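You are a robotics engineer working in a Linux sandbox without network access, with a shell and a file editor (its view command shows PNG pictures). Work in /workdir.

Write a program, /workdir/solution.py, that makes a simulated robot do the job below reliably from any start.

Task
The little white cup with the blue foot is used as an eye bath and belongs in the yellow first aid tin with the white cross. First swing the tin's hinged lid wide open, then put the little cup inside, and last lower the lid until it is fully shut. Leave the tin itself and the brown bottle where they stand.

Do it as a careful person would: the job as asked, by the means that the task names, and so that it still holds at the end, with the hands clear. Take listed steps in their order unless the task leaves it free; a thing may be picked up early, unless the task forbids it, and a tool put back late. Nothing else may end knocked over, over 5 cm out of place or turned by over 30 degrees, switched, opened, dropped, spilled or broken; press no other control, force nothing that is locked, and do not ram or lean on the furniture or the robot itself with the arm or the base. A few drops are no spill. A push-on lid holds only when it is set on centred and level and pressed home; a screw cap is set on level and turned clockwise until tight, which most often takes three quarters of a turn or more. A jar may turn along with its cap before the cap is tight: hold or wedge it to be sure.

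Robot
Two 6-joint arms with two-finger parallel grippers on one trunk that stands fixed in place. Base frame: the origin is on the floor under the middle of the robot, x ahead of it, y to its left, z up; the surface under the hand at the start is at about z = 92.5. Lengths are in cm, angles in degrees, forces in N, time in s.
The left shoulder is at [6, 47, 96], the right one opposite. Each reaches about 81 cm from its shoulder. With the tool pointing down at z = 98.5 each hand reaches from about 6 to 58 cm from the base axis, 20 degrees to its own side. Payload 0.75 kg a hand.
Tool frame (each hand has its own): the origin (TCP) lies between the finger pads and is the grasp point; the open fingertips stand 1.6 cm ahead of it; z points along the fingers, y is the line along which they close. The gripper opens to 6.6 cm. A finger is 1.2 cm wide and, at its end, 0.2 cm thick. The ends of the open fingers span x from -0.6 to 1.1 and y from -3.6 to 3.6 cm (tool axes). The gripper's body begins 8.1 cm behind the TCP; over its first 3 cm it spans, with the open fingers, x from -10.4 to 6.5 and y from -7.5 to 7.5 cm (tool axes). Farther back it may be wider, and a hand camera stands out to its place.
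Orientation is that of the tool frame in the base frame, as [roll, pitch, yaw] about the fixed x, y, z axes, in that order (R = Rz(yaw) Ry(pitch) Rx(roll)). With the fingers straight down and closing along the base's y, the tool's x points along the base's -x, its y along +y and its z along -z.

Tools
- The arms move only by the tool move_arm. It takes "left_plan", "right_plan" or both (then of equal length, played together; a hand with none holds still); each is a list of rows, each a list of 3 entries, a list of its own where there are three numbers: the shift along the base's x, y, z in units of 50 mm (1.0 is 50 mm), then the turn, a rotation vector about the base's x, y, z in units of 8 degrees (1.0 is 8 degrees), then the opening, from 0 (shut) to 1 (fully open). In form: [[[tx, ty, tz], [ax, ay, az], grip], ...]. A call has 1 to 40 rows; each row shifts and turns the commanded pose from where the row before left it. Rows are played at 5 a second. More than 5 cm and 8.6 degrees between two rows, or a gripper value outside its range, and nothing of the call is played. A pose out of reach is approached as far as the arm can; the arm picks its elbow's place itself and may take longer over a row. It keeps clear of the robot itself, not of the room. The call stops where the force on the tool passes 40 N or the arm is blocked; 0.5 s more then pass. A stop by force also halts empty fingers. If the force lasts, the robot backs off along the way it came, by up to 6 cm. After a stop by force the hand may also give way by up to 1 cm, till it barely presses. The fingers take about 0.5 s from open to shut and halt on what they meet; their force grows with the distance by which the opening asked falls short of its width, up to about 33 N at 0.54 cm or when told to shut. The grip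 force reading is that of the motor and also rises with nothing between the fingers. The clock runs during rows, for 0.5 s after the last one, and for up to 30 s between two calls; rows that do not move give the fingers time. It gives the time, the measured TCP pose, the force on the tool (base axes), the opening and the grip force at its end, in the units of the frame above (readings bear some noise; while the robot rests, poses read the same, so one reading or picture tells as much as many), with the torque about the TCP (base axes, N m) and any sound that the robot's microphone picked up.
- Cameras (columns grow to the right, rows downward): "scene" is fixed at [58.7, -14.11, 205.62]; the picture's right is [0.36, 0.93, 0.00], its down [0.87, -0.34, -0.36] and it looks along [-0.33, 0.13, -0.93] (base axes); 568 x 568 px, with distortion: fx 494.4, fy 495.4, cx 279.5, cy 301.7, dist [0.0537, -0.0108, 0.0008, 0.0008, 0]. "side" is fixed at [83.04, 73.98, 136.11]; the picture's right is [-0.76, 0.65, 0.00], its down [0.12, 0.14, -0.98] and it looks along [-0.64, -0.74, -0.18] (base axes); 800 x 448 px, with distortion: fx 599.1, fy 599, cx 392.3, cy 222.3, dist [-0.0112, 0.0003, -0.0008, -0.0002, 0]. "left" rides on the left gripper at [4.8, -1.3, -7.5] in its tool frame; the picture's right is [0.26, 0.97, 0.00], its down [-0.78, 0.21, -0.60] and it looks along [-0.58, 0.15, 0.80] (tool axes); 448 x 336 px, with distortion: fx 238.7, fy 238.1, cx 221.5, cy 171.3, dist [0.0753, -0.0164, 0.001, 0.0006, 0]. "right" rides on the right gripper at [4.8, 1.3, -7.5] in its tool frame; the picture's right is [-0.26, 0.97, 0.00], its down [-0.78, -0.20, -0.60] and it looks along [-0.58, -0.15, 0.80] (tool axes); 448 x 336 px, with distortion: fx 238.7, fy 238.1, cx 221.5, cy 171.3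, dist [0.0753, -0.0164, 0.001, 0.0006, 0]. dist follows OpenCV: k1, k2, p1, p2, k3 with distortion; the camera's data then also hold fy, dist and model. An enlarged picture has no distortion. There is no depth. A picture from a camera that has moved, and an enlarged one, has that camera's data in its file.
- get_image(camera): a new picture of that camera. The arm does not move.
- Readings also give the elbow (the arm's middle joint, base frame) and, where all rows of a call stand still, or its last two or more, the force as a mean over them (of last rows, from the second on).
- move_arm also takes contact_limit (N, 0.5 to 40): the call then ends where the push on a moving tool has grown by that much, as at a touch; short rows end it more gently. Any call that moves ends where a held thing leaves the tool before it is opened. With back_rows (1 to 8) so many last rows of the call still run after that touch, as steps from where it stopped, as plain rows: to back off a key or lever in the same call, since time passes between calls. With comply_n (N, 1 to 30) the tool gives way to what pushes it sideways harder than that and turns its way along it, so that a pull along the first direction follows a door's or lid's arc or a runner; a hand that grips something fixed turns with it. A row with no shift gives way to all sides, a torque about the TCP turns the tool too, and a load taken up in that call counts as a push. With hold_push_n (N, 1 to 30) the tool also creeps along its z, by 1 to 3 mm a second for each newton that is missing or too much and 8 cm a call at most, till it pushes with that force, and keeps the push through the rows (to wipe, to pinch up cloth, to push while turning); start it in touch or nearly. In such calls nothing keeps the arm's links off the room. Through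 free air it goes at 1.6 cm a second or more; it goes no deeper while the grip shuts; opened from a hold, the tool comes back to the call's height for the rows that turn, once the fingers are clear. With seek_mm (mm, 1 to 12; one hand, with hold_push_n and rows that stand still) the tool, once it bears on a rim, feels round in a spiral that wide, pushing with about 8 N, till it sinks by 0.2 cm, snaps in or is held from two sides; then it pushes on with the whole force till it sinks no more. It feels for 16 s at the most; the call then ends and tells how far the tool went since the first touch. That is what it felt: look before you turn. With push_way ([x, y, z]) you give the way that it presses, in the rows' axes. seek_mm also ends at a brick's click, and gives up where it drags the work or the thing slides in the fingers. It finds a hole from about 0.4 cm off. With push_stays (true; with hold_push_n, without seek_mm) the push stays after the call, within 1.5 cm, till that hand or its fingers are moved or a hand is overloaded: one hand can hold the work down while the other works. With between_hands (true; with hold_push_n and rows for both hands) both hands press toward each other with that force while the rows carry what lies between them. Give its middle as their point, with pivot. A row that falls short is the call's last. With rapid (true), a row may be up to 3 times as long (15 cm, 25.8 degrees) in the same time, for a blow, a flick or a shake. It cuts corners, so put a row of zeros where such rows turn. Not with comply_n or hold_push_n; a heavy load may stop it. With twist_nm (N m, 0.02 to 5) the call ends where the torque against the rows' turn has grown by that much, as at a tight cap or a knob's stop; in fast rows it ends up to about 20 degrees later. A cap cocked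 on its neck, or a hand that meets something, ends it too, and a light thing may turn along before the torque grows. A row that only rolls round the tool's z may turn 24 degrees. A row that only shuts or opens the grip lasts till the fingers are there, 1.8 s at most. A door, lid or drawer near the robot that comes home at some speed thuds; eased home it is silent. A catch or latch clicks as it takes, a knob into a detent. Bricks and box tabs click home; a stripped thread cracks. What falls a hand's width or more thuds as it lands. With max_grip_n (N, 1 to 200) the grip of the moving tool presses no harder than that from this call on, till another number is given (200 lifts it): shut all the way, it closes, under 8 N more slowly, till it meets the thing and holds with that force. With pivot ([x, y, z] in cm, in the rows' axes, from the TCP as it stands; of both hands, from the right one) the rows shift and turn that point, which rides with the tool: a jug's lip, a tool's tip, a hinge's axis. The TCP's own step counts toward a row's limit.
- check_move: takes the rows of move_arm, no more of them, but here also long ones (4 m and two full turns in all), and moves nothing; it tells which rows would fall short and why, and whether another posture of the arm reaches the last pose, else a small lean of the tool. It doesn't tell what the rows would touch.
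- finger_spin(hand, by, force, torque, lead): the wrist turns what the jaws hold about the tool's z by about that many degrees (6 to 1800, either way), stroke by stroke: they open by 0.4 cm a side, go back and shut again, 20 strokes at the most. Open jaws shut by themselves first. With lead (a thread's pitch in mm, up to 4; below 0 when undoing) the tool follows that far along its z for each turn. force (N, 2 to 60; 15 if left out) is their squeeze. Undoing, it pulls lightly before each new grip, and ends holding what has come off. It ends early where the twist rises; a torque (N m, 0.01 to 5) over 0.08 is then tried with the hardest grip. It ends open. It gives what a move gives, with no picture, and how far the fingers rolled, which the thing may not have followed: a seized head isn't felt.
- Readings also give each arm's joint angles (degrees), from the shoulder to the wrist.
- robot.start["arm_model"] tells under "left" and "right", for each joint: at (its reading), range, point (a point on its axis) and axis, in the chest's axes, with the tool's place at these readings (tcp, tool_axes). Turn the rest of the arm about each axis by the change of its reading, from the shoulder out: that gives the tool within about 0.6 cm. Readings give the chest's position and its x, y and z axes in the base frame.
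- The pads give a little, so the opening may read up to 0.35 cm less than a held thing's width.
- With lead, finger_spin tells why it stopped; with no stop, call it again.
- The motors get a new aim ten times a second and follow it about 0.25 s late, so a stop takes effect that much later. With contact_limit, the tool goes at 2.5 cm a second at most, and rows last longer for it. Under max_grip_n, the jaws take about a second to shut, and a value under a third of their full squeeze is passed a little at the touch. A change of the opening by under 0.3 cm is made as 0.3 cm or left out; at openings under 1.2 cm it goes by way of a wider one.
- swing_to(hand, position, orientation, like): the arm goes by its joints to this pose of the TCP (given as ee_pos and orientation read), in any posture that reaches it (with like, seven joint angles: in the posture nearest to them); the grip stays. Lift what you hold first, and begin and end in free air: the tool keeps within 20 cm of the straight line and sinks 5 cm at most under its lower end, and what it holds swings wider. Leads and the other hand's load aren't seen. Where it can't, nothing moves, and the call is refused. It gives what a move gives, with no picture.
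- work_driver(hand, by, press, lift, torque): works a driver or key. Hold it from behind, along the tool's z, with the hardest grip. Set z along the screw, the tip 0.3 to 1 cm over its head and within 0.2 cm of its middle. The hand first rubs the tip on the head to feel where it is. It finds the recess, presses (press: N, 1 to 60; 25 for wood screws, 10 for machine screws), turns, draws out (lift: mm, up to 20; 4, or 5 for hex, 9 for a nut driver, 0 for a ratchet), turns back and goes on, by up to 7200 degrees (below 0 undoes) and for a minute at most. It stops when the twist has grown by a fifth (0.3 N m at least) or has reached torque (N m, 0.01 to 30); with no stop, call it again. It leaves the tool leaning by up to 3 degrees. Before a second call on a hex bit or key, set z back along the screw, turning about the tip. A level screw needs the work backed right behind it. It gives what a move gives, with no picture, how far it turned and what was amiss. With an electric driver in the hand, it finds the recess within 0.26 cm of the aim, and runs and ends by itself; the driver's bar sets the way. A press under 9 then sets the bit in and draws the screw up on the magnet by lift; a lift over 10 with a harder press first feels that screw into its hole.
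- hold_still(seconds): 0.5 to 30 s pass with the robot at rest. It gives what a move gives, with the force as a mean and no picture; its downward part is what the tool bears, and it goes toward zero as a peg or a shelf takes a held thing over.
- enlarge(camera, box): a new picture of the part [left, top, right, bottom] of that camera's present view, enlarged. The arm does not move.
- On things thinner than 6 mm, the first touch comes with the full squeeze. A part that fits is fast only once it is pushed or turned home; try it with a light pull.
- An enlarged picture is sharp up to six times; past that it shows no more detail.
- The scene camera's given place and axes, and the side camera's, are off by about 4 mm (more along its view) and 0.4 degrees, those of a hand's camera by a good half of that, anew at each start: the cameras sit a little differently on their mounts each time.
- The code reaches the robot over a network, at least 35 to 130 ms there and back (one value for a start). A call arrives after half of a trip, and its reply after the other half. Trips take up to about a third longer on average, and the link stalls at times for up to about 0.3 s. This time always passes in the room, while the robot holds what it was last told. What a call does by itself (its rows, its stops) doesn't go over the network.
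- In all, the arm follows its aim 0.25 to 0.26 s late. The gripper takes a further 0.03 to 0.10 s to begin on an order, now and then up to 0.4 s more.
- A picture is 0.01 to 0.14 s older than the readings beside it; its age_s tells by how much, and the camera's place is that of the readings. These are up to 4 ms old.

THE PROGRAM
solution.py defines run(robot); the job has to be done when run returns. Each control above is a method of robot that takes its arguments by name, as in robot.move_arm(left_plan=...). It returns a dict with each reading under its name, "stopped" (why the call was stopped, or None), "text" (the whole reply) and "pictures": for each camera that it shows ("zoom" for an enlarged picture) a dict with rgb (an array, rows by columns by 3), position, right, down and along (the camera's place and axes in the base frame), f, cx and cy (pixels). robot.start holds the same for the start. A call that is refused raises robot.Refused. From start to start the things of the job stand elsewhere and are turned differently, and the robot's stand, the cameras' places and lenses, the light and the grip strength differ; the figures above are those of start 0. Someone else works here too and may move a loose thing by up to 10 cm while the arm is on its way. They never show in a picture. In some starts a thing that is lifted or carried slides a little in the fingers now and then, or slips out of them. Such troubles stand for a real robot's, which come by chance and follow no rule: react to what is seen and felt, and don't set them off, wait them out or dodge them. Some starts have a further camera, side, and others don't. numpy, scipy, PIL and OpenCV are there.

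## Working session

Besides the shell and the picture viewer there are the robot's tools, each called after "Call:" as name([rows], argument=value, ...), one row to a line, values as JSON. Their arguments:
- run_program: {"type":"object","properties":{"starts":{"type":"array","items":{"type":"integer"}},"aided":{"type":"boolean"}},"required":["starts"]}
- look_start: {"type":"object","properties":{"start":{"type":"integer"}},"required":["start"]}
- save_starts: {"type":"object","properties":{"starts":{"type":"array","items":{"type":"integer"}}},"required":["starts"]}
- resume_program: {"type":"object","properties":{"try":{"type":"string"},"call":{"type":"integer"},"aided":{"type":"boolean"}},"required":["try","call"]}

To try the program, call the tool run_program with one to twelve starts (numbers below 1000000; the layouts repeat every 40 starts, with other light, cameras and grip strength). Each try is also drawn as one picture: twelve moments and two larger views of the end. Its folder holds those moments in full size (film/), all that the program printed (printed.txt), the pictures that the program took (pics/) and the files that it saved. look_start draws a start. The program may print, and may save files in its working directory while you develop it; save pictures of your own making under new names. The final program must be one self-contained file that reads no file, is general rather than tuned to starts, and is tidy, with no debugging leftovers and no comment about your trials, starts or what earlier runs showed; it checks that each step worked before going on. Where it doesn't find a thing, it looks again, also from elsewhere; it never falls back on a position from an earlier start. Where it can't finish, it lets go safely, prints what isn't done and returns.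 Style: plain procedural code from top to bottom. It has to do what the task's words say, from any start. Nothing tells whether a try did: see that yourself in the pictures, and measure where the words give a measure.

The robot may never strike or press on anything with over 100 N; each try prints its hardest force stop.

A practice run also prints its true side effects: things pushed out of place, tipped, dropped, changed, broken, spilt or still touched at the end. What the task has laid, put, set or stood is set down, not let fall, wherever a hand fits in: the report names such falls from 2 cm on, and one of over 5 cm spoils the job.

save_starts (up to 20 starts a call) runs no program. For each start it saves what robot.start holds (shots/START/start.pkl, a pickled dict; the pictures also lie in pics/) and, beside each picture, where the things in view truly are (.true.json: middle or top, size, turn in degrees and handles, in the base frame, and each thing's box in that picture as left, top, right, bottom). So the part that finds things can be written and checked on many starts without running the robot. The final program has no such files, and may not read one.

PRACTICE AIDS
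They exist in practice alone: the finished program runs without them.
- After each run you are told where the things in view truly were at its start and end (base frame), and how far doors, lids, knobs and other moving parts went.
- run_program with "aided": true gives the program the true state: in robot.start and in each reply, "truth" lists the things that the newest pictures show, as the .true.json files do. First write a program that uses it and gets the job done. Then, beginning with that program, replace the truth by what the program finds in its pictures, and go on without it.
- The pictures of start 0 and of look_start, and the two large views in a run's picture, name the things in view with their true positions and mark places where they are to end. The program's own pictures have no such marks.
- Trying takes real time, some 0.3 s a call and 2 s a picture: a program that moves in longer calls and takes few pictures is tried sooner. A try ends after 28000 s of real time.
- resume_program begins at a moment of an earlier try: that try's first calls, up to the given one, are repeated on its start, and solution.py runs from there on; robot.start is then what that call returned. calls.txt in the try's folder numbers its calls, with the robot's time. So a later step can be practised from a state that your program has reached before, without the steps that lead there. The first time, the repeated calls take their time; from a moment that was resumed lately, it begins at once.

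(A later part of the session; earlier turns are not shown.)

```bash
cd /workdir; ls; cat build.sh; wc -l parts/*.py dev_tail.py; cat parts/a_head.py parts/b_arm.py
```

```text
build.sh
cal_c.py
cal_f.py
cal_t.py
calib.py
dev.py
dev_tail.py
exp_tail.py
g.py
lib0.py
mkworlds.py
mont.py
old
p.sh
parts
pics
runs
shots
solution.py
start0
summ.py
t_c8.py
t_de.py
t_feas.py
t_feas2.py
t_find.py
t_fric.py
t_grip.py
t_plan.py
t_put.py
tr.py
v
worlds.pkl
#!/bin/bash
# build.sh dev  -> solution.py with logging;  build.sh -> clean solution.py
cd /workdir
if [ "$1" = dev ]; then cat parts/*.py dev_tail.py > solution.py
else cat parts/*.py | grep -v -e '^ *DBG\.' -e '^ *SHOW(' > solution.py; fi
python3 -c "import ast;ast.parse(open('solution.py').read())" && wc -l solution.py
  165 parts/a_head.py
   71 parts/b_arm.py
  135 parts/c_see.py
  249 parts/d_find.py
  282 parts/e_plan.py
  146 parts/f_move.py
  254 parts/g_look.py
  152 parts/h_job.py
   95 dev_tail.py
 1549 total
"""Open the first aid tin, stand the little cup in it and shut the lid again.

Lengths are in cm and angles in degrees. The tin's frame has its origin under the middle of the tin,
x toward the side with the cross, y along the hinge and z up.
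"""
import itertools

import cv2
import numpy as np
from scipy.spatial.transform import Rotation

HANDS = ("left", "right")
UP = np.array([0.0, 0.0, 1.0])

# The counter; appliances stand along its back
COUNTER = 92.5
BACK_OF_COUNTER = 60.0
APPLIANCE_TOP = COUNTER + 19.0
MAP_CORNER, MAP_SIZE = np.array([10.0, -75.0]), (90, 150)

# The arms
SHOULDER = {"left": np.array([6.0, 47.0, 96.0]), "right": np.array([6.0, -47.0, 96.0])}
UPPER_ARM = np.array([5.955, 0.0, 30.0])
FOREARM = 30.0
WRIST_TO_TCP = 19.97
LONGEST_REACH = 60.3
JOINT_LOW = np.array([-150.0, -70.0, 8.0, -165.0, 16.0, -168.0])
JOINT_HIGH = np.array([150.0, 67.0, 165.0, 165.0, 122.0, 168.0])
LEVEL_TOOL = np.array([[0.0, 0.0, 1.0], [0.0, 1.0, 0.0], [-1.0, 0.0, 0.0]])

# The gripper. A finger's cross sections: z, least and greatest x, inner and outer y beyond the gap.
FULL_GAP, LOOSE_GAP, LEAST_HELD = 6.6, 5.7, 3.0
GRIP_POINT = np.array([0.3, 0.0, 0.6])
FINGER = np.array([[1.6, -0.14, 0.86, 0.0, 0.17],
                   [-2.3, -1.67, 1.62, 0.44, 2.02],
                   [-4.5, -2.7, 2.5, 0.5, 2.6],
                   [-7.2, -2.0, 2.0, 0.5, 2.6]])

# The tin, as boxes in its frame, and the bandage rolls that stand in it
BODY = np.array([[-5.5, -12.0, 0.0], [5.5, 12.0, 14.0]])
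HOLLOW = np.array([[-5.3, -11.8, 7.4], [5.3, 11.8, 99.0]])
LID = np.array([[-5.45, -12.2, 14.1], [6.1, 12.2, 16.5]])
HINGE = np.array([-5.5, 0.0, 14.1])
CROSS_HEIGHT, CROSS_ARM, CROSS_BAR = 7.9, 4.6, 1.65
ROLL_TOPS = np.array([[0.0, -7.0, 7.4], [0.0, 0.0, 7.4], [0.0, 7.0, 7.4]])
ROLL_RADIUS = 2.2
WIDE_OPEN, OPEN_ENOUGH, SHUT_ENOUGH = 96.0, 88.0, 2.0

# The cup (bowl, stem, foot) and the bottle (body, shoulder, cap), as radius and height
CUP = [[(2.4, 5.2), (2.0, 2.9), (1.2, 2.3)], [(0.7, 2.3), (0.7, 1.2)], [(0.7, 1.2), (2.0, 0.0)]]
CUP_RADIUS, FOOT_RADIUS, CUP_HEIGHT, BOWL_HEIGHT = 2.4, 2.0, 5.2, 4.35
CUP_BALLS = np.array([[0.0, 0.0, 4.2, 2.4], [1.4, 1.4, 1.8, 0.0], [1.4, -1.4, 1.8, 0.0], [-1.4, 1.4, 1.8, 0.0], [-1.4, -1.4, 1.8, 0.0]])
LYING = 85.6
BOTTLE = [[(3.0, 0.0), (3.0, 11.2)], [(3.0, 11.2), (1.3, 14.8)], [(1.45, 14.8), (1.45, 17.0)]]
BOTTLE_RADIUS, BOTTLE_HEIGHT = 3.0, 17.0

# Costs of plans: from here on the cup is handed over by way of the counter, or a plan is refused
RELAY_COST, TOO_RISKY = 3.0, 25.0
FREE_ROOM = 5.0
MOST_ROUNDS = 14


class Unfinished(Exception):
    """A step could not be done."""


# ---------------------------------------------------------------- geometry

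def turn(axis, angle):
    """Rotation matrices about the x, y or z axis, for one angle or an array of them."""
    angle = np.radians(np.asarray(angle, float))
    k = "xyz".index(axis)
    i, j = (k + 1) % 3, (k + 2) % 3
    matrix = np.zeros(angle.shape + (3, 3))
    matrix[..., k, k] = 1.0
    matrix[..., i, i] = matrix[..., j, j] = np.cos(angle)
    matrix[..., j, i] = np.sin(angle)
    matrix[..., i, j] = -np.sin(angle)
    return matrix


def turn_by(vector):
    return Rotation.from_rotvec(vector, degrees=True).as_matrix()


def turn_between(first, second):
    return Rotation.from_matrix(second @ first.T).as_rotvec(degrees=True)


def aim(heading, pitch, roll):
    """Tool axes for fingers that point along a heading, pitched down and rolled."""
    return turn("z", heading) @ turn("y", pitch) @ turn("x", roll) @ LEVEL_TOOL


def length(vectors):
    return np.sqrt(np.sum(np.square(vectors), axis=-1))


def grid(*axes):
    return np.array(list(itertools.product(*axes)), float)


def box_distance(points, box):
    """Distance from a box, below zero inside it."""
    beyond = np.maximum(box[0] - points, points - box[1])
    return length(np.maximum(beyond, 0.0)) + np.minimum(beyond.max(axis=-1), 0.0)


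def from_tin(tin, points):
    """Base coordinates of points in the frame of a tin that stands at (x, y, yaw)."""
    return np.asarray(points, float) @ turn("z", tin[2]).T + [tin[0], tin[1], COUNTER]


def into_tin(tin, points):
    return (points - np.array([tin[0], tin[1], COUNTER])) @ turn("z", tin[2])


def swung(points, angle):
    """Points of the shut lid (tin frame) when the lid stands open by the angle."""
    x, y, z = np.moveaxis(np.asarray(points, float) - HINGE, -1, 0)
    cos, sin = np.cos(np.radians(angle)), np.sin(np.radians(angle))
    return np.stack(np.broadcast_arrays(x * cos - z * sin, y, x * sin + z * cos), axis=-1) + HINGE


def rounded_box(box, corner, edge):
    """Vertices of a box with rounded upright corners and rounded top and bottom edges."""
    points = []
    for sx, sy, sz in itertools.product((0, 1), repeat=3):
        sign = np.array([sx, sy, sz]) * 2 - 1
        centre = box[[sx, sy, sz], [0, 1, 2]] - sign * [corner, corner, edge]
        for around, rise in np.radians(grid((0, 30, 60, 90), (0, 45, 90))):
            radius = corner - edge * (1 - np.cos(rise))
            points.append(centre + sign * [radius * np.cos(around), radius * np.sin(around), edge * np.sin(rise)])
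    return np.array(points)


def turned_shape(profile):
    """Vertices of the solid that a list of (radius, height) sweeps about the z axis."""
    around = np.radians(np.arange(0, 360, 15))
    return np.vstack([np.c_[r * np.cos(around), r * np.sin(around), np.full(len(around), z)] for r, z in profile])


def between(start, end, count):
    return start + np.linspace(0, 1, count)[:, None] * (end - start)


def finger_shape(side, gap, depths):
    """Corners of a finger's cross sections at these depths (tool frame); side is 1 or -1."""
    sections = [[np.interp(-z, -FINGER[:, 0], column) for column in FINGER.T] for z in depths]
    return np.array([[x, side * (gap / 2 + y), z] for z, x0, x1, y0, y1 in sections for x in (x0, x1) for y in (y0, y1)])


BODY_SHAPE = rounded_box(BODY, 1.0, 0.3)
LID_SHAPE = rounded_box(LID, 0.5, 0.5)
CROSS_SHAPE = [grid([BODY[1, 0]], (-a, a), (CROSS_HEIGHT - b, CROSS_HEIGHT + b))
               for a, b in ((CROSS_ARM, CROSS_BAR), (CROSS_BAR, CROSS_ARM))]
HINGE_SHAPE = grid((-5.4, -4.9), (-11.0, 11.0), [13.5])
MOUTH_SHAPE = grid((-4.9, 4.9), (-11.2, 11.2), [BODY[1, 2]])
ROLL_SHAPE = [turned_shape([(ROLL_RADIUS, 0.0), (ROLL_RADIUS, -7.0)]) + top for top in ROLL_TOPS]
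CUP_SHAPE = [turned_shape(profile) for profile in CUP]
BOTTLE_SHAPE = [turned_shape(profile) for profile in BOTTLE]
GRIP_AXES = aim(0, np.arange(35, 146, 5), 0)
GRIPS = (BOWL_HEIGHT * UP - GRIP_AXES @ GRIP_POINT, GRIP_AXES)


# ---------------------------------------------------------------- the arm's shape and reach

def pose_of(reading, hand):
    roll, pitch, yaw = reading[hand + "_orientation"]
    return np.array(reading[hand + "_ee_pos"], float), turn("z", yaw) @ turn("y", pitch) @ turn("x", roll)


def apply(axes, vectors):
    return (axes @ np.asarray(vectors, float)[..., None])[..., 0]


def tool_pose(hand, joints):
    """The TCP's place and axes for joint angles (arrays of them are taken too)."""
    waist, shoulder, elbow, twist, bend, roll = np.moveaxis(joints, -1, 0)
    forearm = turn("z", waist) @ turn("y", shoulder + elbow - 90)
    wrist = SHOULDER[hand] + turn("z", waist) @ turn("y", shoulder) @ UPPER_ARM + FOREARM * forearm[..., 0]
    axes = forearm @ turn("x", twist) @ turn("y", bend) @ turn("x", roll) @ LEVEL_TOOL
    return wrist + WRIST_TO_TCP * axes[..., 2], axes


def joints_for(hand, place, axes):
    """Joint angles for poses of the TCP, and the slack to the arm's limits (below zero: out of reach)."""
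    wrist = place - WRIST_TO_TCP * axes[..., 2] - SHOULDER[hand]
    span, upper = length(wrist), length(UPPER_ARM)
    rise = np.degrees(np.arcsin(wrist[..., 2] / span))
    at_shoulder, at_wrist = (np.degrees(np.arccos(np.clip((a * a + span * span - b * b) / (2 * a * span), -1, 1)))
                             for a, b in ((upper, FOREARM), (FOREARM, upper)))
    waist = np.degrees(np.arctan2(wrist[..., 1], wrist[..., 0]))
    shoulder = 90 - rise - at_shoulder - np.degrees(np.arctan2(UPPER_ARM[0], UPPER_ARM[2]))
    rest = turn("y", rise - at_wrist) @ turn("z", -waist) @ axes @ LEVEL_TOOL.T
    joints = np.stack([waist, shoulder, at_wrist - rise - shoulder + 90,
                       np.degrees(np.arctan2(rest[..., 1, 0], -rest[..., 2, 0])),
                       np.degrees(np.arccos(np.clip(rest[..., 0, 0], -1, 1))),
                       np.degrees(np.arctan2(rest[..., 0, 1], rest[..., 0, 2]))], axis=-1)
    margin = np.minimum(joints - JOINT_LOW, JOINT_HIGH - joints).min(axis=-1)
    return joints, np.minimum(LONGEST_REACH - span, margin / 4)


def hand_balls(hand):
    """Balls (x, y, z, radius in the tool frame) that cover the rail, both cameras and the wrist."""
    side = -1 if hand == "left" else 1
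    return np.vstack([grid((-1.0, 1.0), np.linspace(-6.4, 6.4, 6), [-8.3], [1.3]),
                      grid((-2.6, 2.6), (-2.5, 0.0, 2.5), [-9.2], [1.0]),
                      grid([-9.3], (-1.1, 1.1), [-10.7], [1.8]), grid([-7.2], (-1.1, 1.1), [-11.8], [1.8]),
                      [[5.3, 1.3 * side, -7.7, 1.35], [3.3, 0.8 * side, -8.2, 0.6], [-5.0, 0.0, -12.2, 1.6],
                       [-1.0, 0.0, -11.3, 3.0], [0.0, 0.0, -15.0, 3.3], [0.0, 0.0, -19.5, 3.5]]])


def finger_balls(gap, *pushers):
    """Points on the fingers, as balls of no size; the ends of the fingers on the pushers' sides are left out."""
    depths = np.array([1.6, 0.3, -1.0, -1.7, -2.3, -3.0, -3.7, -4.5, -5.5, -6.5])
    points = np.vstack([finger_shape(side, gap, depths[2:] if side in pushers else depths) for side in (1, -1)])
    return np.c_[points, np.zeros(len(points))]


def placed(balls, place, axes):
    """Balls of the tool frame in the base frame, for poses of the TCP."""
    centres = place[..., None, :] + balls[:, :3] @ np.swapaxes(axes, -1, -2)
    return np.concatenate([centres, np.broadcast_to(balls[:, 3:], centres.shape[:-1] + (1,))], axis=-1)


def arm_balls(hand, place, axes):
    """Balls that cover the forearm and the hand without its fingers."""
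    joints, _ = joints_for(hand, place, axes)
    forearm = (turn("z", joints[..., 0]) @ turn("y", joints[..., 1] + joints[..., 2] - 90))[..., 0]
    back = np.array([[4.0], [8.0], [13.0], [19.0], [25.0], [30.0]])
    centres = (place - WRIST_TO_TCP * axes[..., 2])[..., None, :] - back * forearm[..., None, :]
    balls = np.concatenate([centres, np.full(centres.shape[:-1] + (1,), 3.3)], axis=-1)
    return np.concatenate([placed(hand_balls(hand), place, axes), balls], axis=-2)
```

```bash
cd /workdir; cat parts/c_see.py parts/d_find.py
```

```text
# ---------------------------------------------------------------- pictures

def pixels(view, points):
    """Where points show in a view, and how far ahead of the camera they lie."""
    seen = (points - view["place"]) @ view["axes"].T
    return seen[..., :2] / np.maximum(seen[..., 2:], 0.05) * view["focal"] + view["centre"], seen[..., 2]


def rays(view, spots):
    flat = (np.asarray(spots, float) - view["centre"]) / view["focal"]
    return np.concatenate([flat, np.ones(flat.shape[:-1] + (1,))], axis=-1) @ view["axes"]


def sample(image, spots, outside=0.0):
    """An image's values at an array of pixel positions."""
    flat = spots.reshape(-1, 2)
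    padded = np.zeros((-(-len(flat) // 1024) * 1024 or 1024, 2), np.float32)
    padded[:len(flat)] = np.clip(flat, -9999, 9999)
    values = cv2.remap(image, padded.reshape(-1, 1024, 2), None, cv2.INTER_LINEAR, borderValue=outside)
    return values.ravel()[:len(flat)].reshape(spots.shape[:-1])


def hull(view, part):
    """Numbers of the vertices that outline a convex part in a view, and all its vertices' pixels."""
    spots, depth = pixels(view, part)
    ahead = np.flatnonzero(depth > 1.0)
    if len(ahead) < 3:
        return ahead[:0], spots
    return ahead[cv2.convexHull(spots[ahead].astype(np.float32), returnPoints=False).ravel()], spots


def silhouette(view, parts, grow=0):
    """Mask of what convex parts cover in a view, widened by some pixels."""
    mask = np.zeros(view["light"].shape, np.uint8)
    for part in parts:
        corners, spots = hull(view, part)
        if len(corners):
            cv2.fillConvexPoly(mask, np.round(spots[corners] * 8).astype(np.int32), 1, shift=3)
    if grow:
        mask = cv2.dilate(mask, cv2.getStructuringElement(cv2.MORPH_ELLIPSE, (2 * grow + 1, 2 * grow + 1)))
    return mask.astype(np.float32)


def make_view(picture):
    """A picture freed of distortion, with its camera and the colour measures that tell things apart."""
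    focal = np.array([picture["f"], picture.get("fy", picture["f"])])
    centre = np.array([picture["cx"], picture["cy"]])
    rgb = np.asarray(picture["rgb"], np.float32)
    shown = np.ones(rgb.shape[:2], np.float32)
    if picture.get("dist") is not None:
        lens = np.array([[focal[0], 0, centre[0]], [0, focal[1], centre[1]], [0, 0, 1]])
        rgb, shown = (cv2.undistort(image, lens, np.asarray(picture["dist"], float)) for image in (rgb, shown))
    red, green, blue = cv2.split(rgb)
    bleached = np.maximum(green - blue - 1.5 * (red - green), 0)
    return {"place": np.array(picture["position"], float), "focal": focal, "centre": centre, "doubt": 0.1,
            "axes": np.array([picture["right"], picture["down"], picture["along"]], float),
            "light": np.log(rgb.max(axis=2) + 12),
            "yellow": np.clip((green - blue + bleached) / (red + 12), 0.15, 0.75),
            "pale": np.minimum(blue / (red + 12), 0.9),
            "blue": (blue - red) / (blue + red + 24),
            "warm": (red - blue) / (red + 12),
            "hidden": (shown < 0.99).astype(np.float32)}


def outline(view, parts):
    """Samples along the outline of a union of convex parts.

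    Gives for each the numbers of the two vertices it lies between, its share of the way and its outward normal.
    """
    covered = silhouette(view, parts)
    found, first = [], 0
    for part in parts:
        corners, spots = hull(view, part)
        if len(corners) >= 3:
            start, end = corners, np.roll(corners, -1)
            edges = spots[end] - spots[start]
            way = np.r_[0, np.cumsum(length(edges))]
            at = np.arange(1.0, way[-1], 4.0)
            k = np.searchsorted(way, at) - 1
            share = (at - way[k]) / (way[k + 1] - way[k])
            normal = np.c_[edges[k, 1], -edges[k, 0]] / length(edges[k])[:, None]
            free = sample(covered, spots[start[k]] + share[:, None] * edges[k] + 3 * normal, 1.0) < 0.5
            found.append(np.c_[first + start[k], first + end[k], share, normal][free])
        first += len(part)
    found = np.vstack(found) if found else np.zeros((0, 5))
    return found[:, 0].astype(int), found[:, 1].astype(int), found[:, 2:3], found[:, 3:]


def edge_offsets(measure, hidden, spots, normals, span):
    """How far along each normal the measure steps down, how sharply, and whether the spot can be seen."""
    steps = np.arange(-span - 3, span + 4)
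    line = spots[:, None] + steps[:, None] * normals[:, None]
    values, covered = sample(measure, line), sample(hidden, line, 1.0) > 0.01
    n = 2 * span + 1
    drop = sum(w * (values[:, 3 - k:3 - k + n] - values[:, 3 + k:3 + k + n]) for k, w in ((1, 0.4), (2, 0.4), (3, 0.2)))
    drop[covered[:, :n] | covered[:, 6:]] = 0.0
    best = np.argmax(drop * np.exp(-0.5 * (steps[3:-3] / span) ** 2), axis=1).clip(1, n - 2)
    before, peak, after = (drop[np.arange(len(spots)), best + k] for k in (-1, 0, 1))
    between = np.clip(0.5 * (after - before) / np.maximum(2 * peak - before - after, 1e-3), -1, 1)
    return best - span + between, peak, ~(covered[:, span] | covered[:, span + 6])


def fit_outlines(view, model, guess, doubt, spans):
    """Fit a model's outlines to a view, with a guess of its numbers and the doubt in each.

    model(numbers) gives layers: (convex parts, a measure that is higher on them than around them, what hides them).
    The search narrows through the spans (pixels). Gives the numbers, the share of the visible outline that
    lies on an edge, the count of those samples and the numbers' covariance.
    """
    guess, doubt = np.asarray(guess, float), np.asarray(doubt, float)
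    numbers = guess.copy()
    for span in spans:
        layers = model(numbers)
        nudged = [model(numbers + 0.001 * step) for step in np.diag(doubt)]
        slopes, offsets, sharpness, visible = [], [], [], []
        for k, (parts, measure, hidden) in enumerate(layers):
            start, end, share, normals = outline(view, parts)
            corners = [pixels(view, np.vstack(other[k][0]))[0] for other in [layers] + nudged]
            spots, *moved = [c[start] * (1 - share) + c[end] * share for c in corners]
            slopes.append(np.stack([np.sum((m - spots) * normals, axis=1) / 0.001 for m in moved], axis=1))
            for values, found in zip((offsets, sharpness, visible), edge_offsets(measure, hidden, spots, normals, span)):
                values.append(found)
        slopes, offsets, sharpness, visible = (np.concatenate(v) for v in (slopes, offsets, sharpness, visible))
        trust = visible * np.clip((sharpness - 0.05) / 0.15, 0, 1)
        away, step = (numbers - guess) / doubt, np.zeros(len(guess))
        for scale in (1.0, 0.5, 0.25, 0.2):
            noise = max(scale * span, 0.8)
            weight = trust / (1 + ((offsets - slopes @ step) / noise) ** 2) ** 2 / (6 * noise ** 2)
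            knowledge = slopes.T @ (slopes * weight[:, None]) + np.eye(len(guess))
            step = np.linalg.solve(knowledge, slopes.T @ (weight * offsets) - away)
        numbers = numbers + step * doubt
    count = np.sum((trust > 0.3) & (np.abs(offsets - slopes @ step) < 1.5))
    return numbers, count / max(visible.sum(), 1), count, np.linalg.inv(knowledge) * np.outer(doubt, doubt)


# ---------------------------------------------------------------- finding things

def hide_robot(view, reading, own=None):
    """Mark what the arms cover in a view; own names the hand that carries the camera."""
    for hand in HANDS:
        place, axes = pose_of(reading, hand)
        gap = reading[hand + "_gripper_width"]
        fingers = [finger_shape(side, gap, depths) @ axes.T + place
                   for side in (1, -1) for depths in ((1.6, -2.3), (-2.3, -4.5, -7.2))]
        scale = view["focal"][0] / max(length(place - view["place"]), 1.0)
        mask = silhouette(view, fingers, 5 if hand == own else int(min(1.2 * scale, 30)) + 1)
        if hand != own:
            balls = arm_balls(hand, place, axes)
            for spot, depth, radius in zip(*pixels(view, balls[:, :3]), balls[:, 3]):
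                if depth > 10:
                    cv2.circle(mask, spot.astype(int).tolist(), int((radius + 1.2) * view["focal"][0] / depth), 1.0, -1)
        view["hidden"] = np.maximum(view["hidden"], mask)


def search_spans(view, point, reach):
    """Narrowing spans in pixels for a thing at a point that may be off by reach cm."""
    widest = np.clip(reach * view["focal"][0] / length(point - view["place"]), 6, 45)
    return [int(span) for span in np.geomspace(widest, 3, 6)] + [3]


def counter_spots(step):
    return grid(np.arange(22, 76, step), np.arange(-50, 45, step), [COUNTER])


def spots_near(thing, radius):
    offsets = grid(*2 * [np.arange(-radius, radius, 0.5)])
    return np.c_[thing[:2] + offsets, np.full(len(offsets), COUNTER)][length(offsets) < radius]


def best_spots(spots, scores, least, count):
    """The best-scoring spots that lie apart from each other, with their scores."""
    chosen = []
    while len(chosen) < count and scores.max() > least:
        chosen.append((spots[scores.argmax()], scores.max()))
        scores = np.where(length(spots - chosen[-1][0]) < 5, -np.inf, scores)
    return chosen


def ring(radius, count):
    around = np.linspace(0, 2 * np.pi, count, endpoint=False)
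    return radius * np.c_[np.cos(around), np.sin(around)]


def shown_share(view, spots):
    return 1 - sample(view["hidden"], spots, 1.0).mean(axis=-1)


def shown_values(view, measure, spots):
    """A measure at pixel positions, with the mean of the visible ones in place of the hidden ones."""
    shown = sample(view["hidden"], spots, 1.0) < 0.01
    values = sample(view[measure], spots)
    mean = (values * shown).sum(axis=-1, keepdims=True) / np.maximum(shown.sum(axis=-1, keepdims=True), 1)
    return np.where(shown, values, mean)


def in_and_around(view, parts):
    """Masks of what shows of convex parts, and of a band around them."""
    shown, inside = view["hidden"] == 0, silhouette(view, parts) > 0
    band = silhouette(view, parts, int(0.2 * np.sqrt(inside.sum())) + 3) > 0
    return inside & shown, band & shown & ~inside


def is_wood(view):
    return (view["yellow"] > 0.17) & (view["yellow"] < 0.4) & (view["pale"] > 0.2) & (view["pale"] < 0.55)


def bottle_parts(bottle):
    return [part + [bottle[0], bottle[1], COUNTER] for part in BOTTLE_SHAPE]


def tin_parts(tin, lid):
    hinge = np.vstack([HINGE_SHAPE, swung(HINGE_SHAPE + 1.2 * UP, lid)])
    return [from_tin(tin, part) for part in (BODY_SHAPE, swung(LID_SHAPE, lid), hinge)]


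def as_read(parts, error, place):
    """Where parts seem to be for a camera whose reading is off by the error: a turn about the place, and a shift."""
    spin = turn_by(error[:3])
    return [(part + error[3:6] - place) @ spin + place for part in parts]


def find_tin(view, yaws, lids):
    """The tin as (x, y, yaw, lid angle) from the largest yellow patch, begun from each of these yaws and lid angles."""
    mask = cv2.morphologyEx(((view["yellow"] > 0.4) & (view["hidden"] == 0)).astype(np.uint8),
                            cv2.MORPH_OPEN, np.ones((3, 3), np.uint8))
    _, _, stats, centres = cv2.connectedComponentsWithStats(mask)

    def model(numbers):
        parts = as_read(tin_parts(numbers[:3], numbers[3]), np.r_[numbers[4:], 0, 0, 0], view["place"])
        return [(parts, view["yellow"], view["hidden"])]

    for k in 1 + np.argsort(-stats[1:, cv2.CC_STAT_AREA])[:3]:
        ray = rays(view, centres[k])
        distance = (COUNTER + 12 - view["place"][2]) / min(ray[2], -1e-3)
        middle = view["place"] + distance * ray
        area = stats[k, cv2.CC_STAT_AREA] * (distance / view["focal"][0]) ** 2
        if 15 < middle[0] < 85 and abs(middle[1]) < 55 and 60 < area < 1200:
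            doubt = [5, 5, 25, 8 if len(lids) > 1 else 0.01] + 3 * [view["doubt"]]
            fits = [fit_outlines(view, model, np.r_[middle[:2], guess, 0, 0, 0], doubt, search_spans(view, middle, 6))
                    for guess in grid(yaws, lids)]
            numbers, share, count, _ = max(fits, key=lambda fit: fit[1] * fit[2])
            SHOW(view, model, numbers, share, count, _, "find")
            if share > 0.45 and count > 20:
                return numbers[:4]
    return None


def cross_side(view, tin, bottle):
    """1 if the view shows that the cross is on the tin's +x side, -1 if on the other, 0 if it doesn't tell."""
    camera = into_tin(tin, view["place"])
    side = np.sign(camera[0])
    face = grid([BODY[1, 0]], np.arange(-9.0, 9.1, 0.5), np.arange(1.5, 13.0, 0.5))
    lean = (abs(camera[0]) - face[:, 0]) / np.maximum(camera[2] - face[:, 2], 1.0)
    face = face[lean * (BODY[1, 2] - face[:, 2]) > LID[1, 0] - BODY[1, 0] + 0.1]
    if not len(face):
        return 0
    across, along = np.abs(face[:, 1]), np.abs(face[:, 2] - CROSS_HEIGHT)
    inset = np.maximum(np.minimum(across, along) - CROSS_BAR, np.maximum(across, along) - CROSS_ARM)
    spots = pixels(view, from_tin(tin, face * [side, 1, 1]))[0]
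    hidden = view["hidden"] if bottle is None else np.maximum(view["hidden"], silhouette(view, bottle_parts(bottle), 4))
    shown = sample(hidden, spots, 1.0) < 0.01
    on, off = shown & (inset < -0.5), shown & (inset > 1.0)
    if min(on.sum(), off.sum()) < 30 or np.linalg.eigvalsh(np.cov(spots[on].T))[0] < 2.0:
        return 0
    yellow, light = sample(view["yellow"], spots), sample(view["light"], spots)
    if np.mean(yellow[off] > 0.45) < 0.6:
        return 0
    if np.mean(yellow[on] > 0.45) > 0.9:
        return -int(side)
    white = (yellow[on] < 0.3) & (light[on] > np.median(light[off]) - 0.3)
    return int(side) if white.mean() > 0.5 else 0


def find_bottle(view):
    """The bottle's (x, y), by its dark shoulder and cap; the counter shows through its body."""
    spots = counter_spots(0.8)
    (shoulder, depth), (cap, _) = pixels(view, spots + 12.0 * UP), pixels(view, spots + 16.5 * UP)
    scale = (view["focal"][0] / np.maximum(depth, 5.0))[:, None, None]
    inner = np.concatenate([shoulder[:, None] + scale * ring(2.2, 10), cap[:, None] + scale * ring(0.9, 5)], axis=1)
    outer = shoulder[:, None] + scale * ring(4.3, 16)
    scores = np.percentile(shown_values(view, "light", outer), 35, axis=1) - shown_values(view, "light", inner).mean(axis=1)
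    on_wood = sample(is_wood(view).astype(np.float32), outer).mean(axis=1) > 0.25
    scores[~on_wood | (shown_share(view, inner) < 0.5) | (depth < 5)] = 0
    best = (0.45, None)
    for spot, _ in best_spots(spots, scores, 0.3, 8):
        bottle, share, _, _ = fit_outlines(view, lambda xy: [(bottle_parts(xy)[1:], -0.4 * view["light"], view["hidden"])],
                                           spot[:2], [1.5, 1.5], search_spans(view, spot, 1.5))
        inside, around = in_and_around(view, bottle_parts(bottle)[1:])
        if inside.sum() > 40 and around.any():
            darker = np.median(view["light"][around]) - np.percentile(view["light"][inside], 70)
            merit = min(darker, 0.6) * is_wood(view)[around].mean() + 0.4 * share
            if merit > best[0]:
                best = (merit, bottle)
    return best[1]


def cup_frame(cup):
    """The foot's middle and the axes of a cup at (x, y, heading, lean); lean is 0 when it stands.

    x and y are those of the bowl's middle, and a lying cup's mouth points along the heading.
    """
    axes = turn("z", cup[2]) @ turn("y", cup[3])
    lowest = min((part @ axes[2]).min() for part in CUP_SHAPE)
    return np.r_[cup[:2] - BOWL_HEIGHT * axes[:2, 2], COUNTER - lowest], axes


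def bowl_middle(cup):
    foot, axes = cup_frame(cup)
    return foot + BOWL_HEIGHT * axes[:, 2]


def cup_parts(foot, axes):
    return [part @ axes.T + foot for part in CUP_SHAPE]


def cup_likeness(view, parts):
    """How well the colours in and around these parts suit a white bowl with a blue foot."""
    inside, around = in_and_around(view, parts)
    bowl = inside & (silhouette(view, parts[:1]) > 0)
    if bowl.sum() < 20 or not around.any():
        return 0.0
    pale = np.clip((view["pale"] - np.percentile(view["pale"][around], 30)) / 0.3, 0, 1)
    blue = view["blue"] > 0.12
    overlap = pale[inside].sum() / (inside.sum() + pale[around].sum())
    colour = (np.sum(blue & inside & ~bowl) - 2 * np.sum(blue & (bowl | around))) / bowl.sum()
    return (overlap + colour) * min(1.0, 0.4 + is_wood(view)[around].mean())


def find_cup(view, spots):
    """The cup as (x, y, heading, lean): a pale, bright disc of its size on the wood at one of these spots."""
    centre, depth = pixels(view, spots + 3.3 * UP)
    scale = (view["focal"][0] / np.maximum(depth, 5.0))[:, None, None]
    inner = centre[:, None] + scale * np.vstack([ring(0.7, 4), ring(1.6, 8)])
    rim, outer = (centre[:, None] + scale * ring(radius, 16) for radius in (2.0, 3.8))
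    around = shown_values(view, "pale", outer)
    scores = shown_values(view, "pale", inner).mean(axis=1) - np.percentile(around, (50, 75), axis=1).mean(axis=0)
    bright = shown_values(view, "light", rim).max(axis=1) > np.median(shown_values(view, "light", outer), axis=1) - 0.45
    scores[~bright | (np.percentile(around, 25, axis=1) > 0.55) | (depth < 5)
           | (shown_share(view, inner) < 0.6) | (shown_share(view, outer) < 0.4)] = 0
    best = (0.6, None)
    for spot, _ in best_spots(spots, scores, 0.17, 3):
        for heading, lean in [(0, 0)] + [(heading, LYING) for heading in range(0, 360, 45)]:
            def model(n):
                return [(cup_parts(*cup_frame(np.r_[n, lean])), view["pale"], view["hidden"])]
            cup, share, _, _ = fit_outlines(view, model, [spot[0], spot[1], heading], [1.5, 1.5, 25],
                                            search_spans(view, spot, 1.5)[::2])
            cup = np.r_[cup, lean]
            merit = cup_likeness(view, cup_parts(*cup_frame(cup))) + (0.0 if lean else 0.08)
            if share > 0.3 and merit > best[0]:
                best = (merit, cup)
    return best[1]


def shows_cup_inside(view, tin, lid):
    """Whether a patch of the cup's white or blue shows through the open tin's mouth."""
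    mouth = silhouette(view, [from_tin(tin, MOUTH_SHAPE)]) > 0
    shown = mouth & (view["hidden"] == 0) & (silhouette(view, tin_parts(tin, lid)[1:2], 3) == 0)
    scale = view["focal"][0] / length(from_tin(tin, ROLL_TOPS[1]) - view["place"])
    patch = cv2.blur((shown & (view["pale"] > 0.72)).astype(np.float32), (int(3 * scale),) * 2)
    DBG.append(("inside", patch.max()))
    return patch.max() > 0.6


def counter_maps(view, things):
    """The distance of each cell (1 cm, from MAP_CORNER) from the clutter at the back, and spots with bare wood around."""
    x, y = np.indices(MAP_SIZE) + MAP_CORNER[:, None, None]
    spots = pixels(view, np.stack([x, y, np.full(MAP_SIZE, COUNTER)], axis=-1))[0]
    covered = sample(silhouette(view, things, 4), spots) > 0.5
    wood = sample(view["hidden"], spots, 1.0) < 0.01
    beside = wood & ~covered & (sample(silhouette(view, things, 16), spots) > 0.5)
    for measure, leeway in (("pale", 0.13), ("yellow", 0.09)):
        values = sample(cv2.blur(view[measure], (3, 3)), spots)
        wood &= np.abs(values - np.median(values[beside])) < leeway
    # A wall shelf may hide the back of the counter from a camera that looks down from over there.
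    wood &= (x < BACK_OF_COUNTER) | (x + view["place"][0] < 2 * BACK_OF_COUNTER + 10)
    bare = cv2.morphologyEx((wood | covered).astype(np.uint8), cv2.MORPH_CLOSE, np.ones((3, 3), np.uint8))
    bare = cv2.morphologyEx(bare, cv2.MORPH_OPEN, np.ones((9, 9), np.uint8))
    clutter = (bare == 0) & (x >= BACK_OF_COUNTER) & (y <= y[bare > 0].max(initial=0.0))
    apart, inside, from_edge, from_things = (cv2.distanceTransform(mask.astype(np.uint8), cv2.DIST_L2, 5)
                                             for mask in (~clutter, clutter, bare, ~covered))
    free = (from_edge > 5) & (from_things > 3) & (x % 4 == 0) & (y % 5 == 0) & (x < BACK_OF_COUNTER) & (np.abs(y) < 35)
    return apart - inside, np.c_[x[free], y[free]]
```

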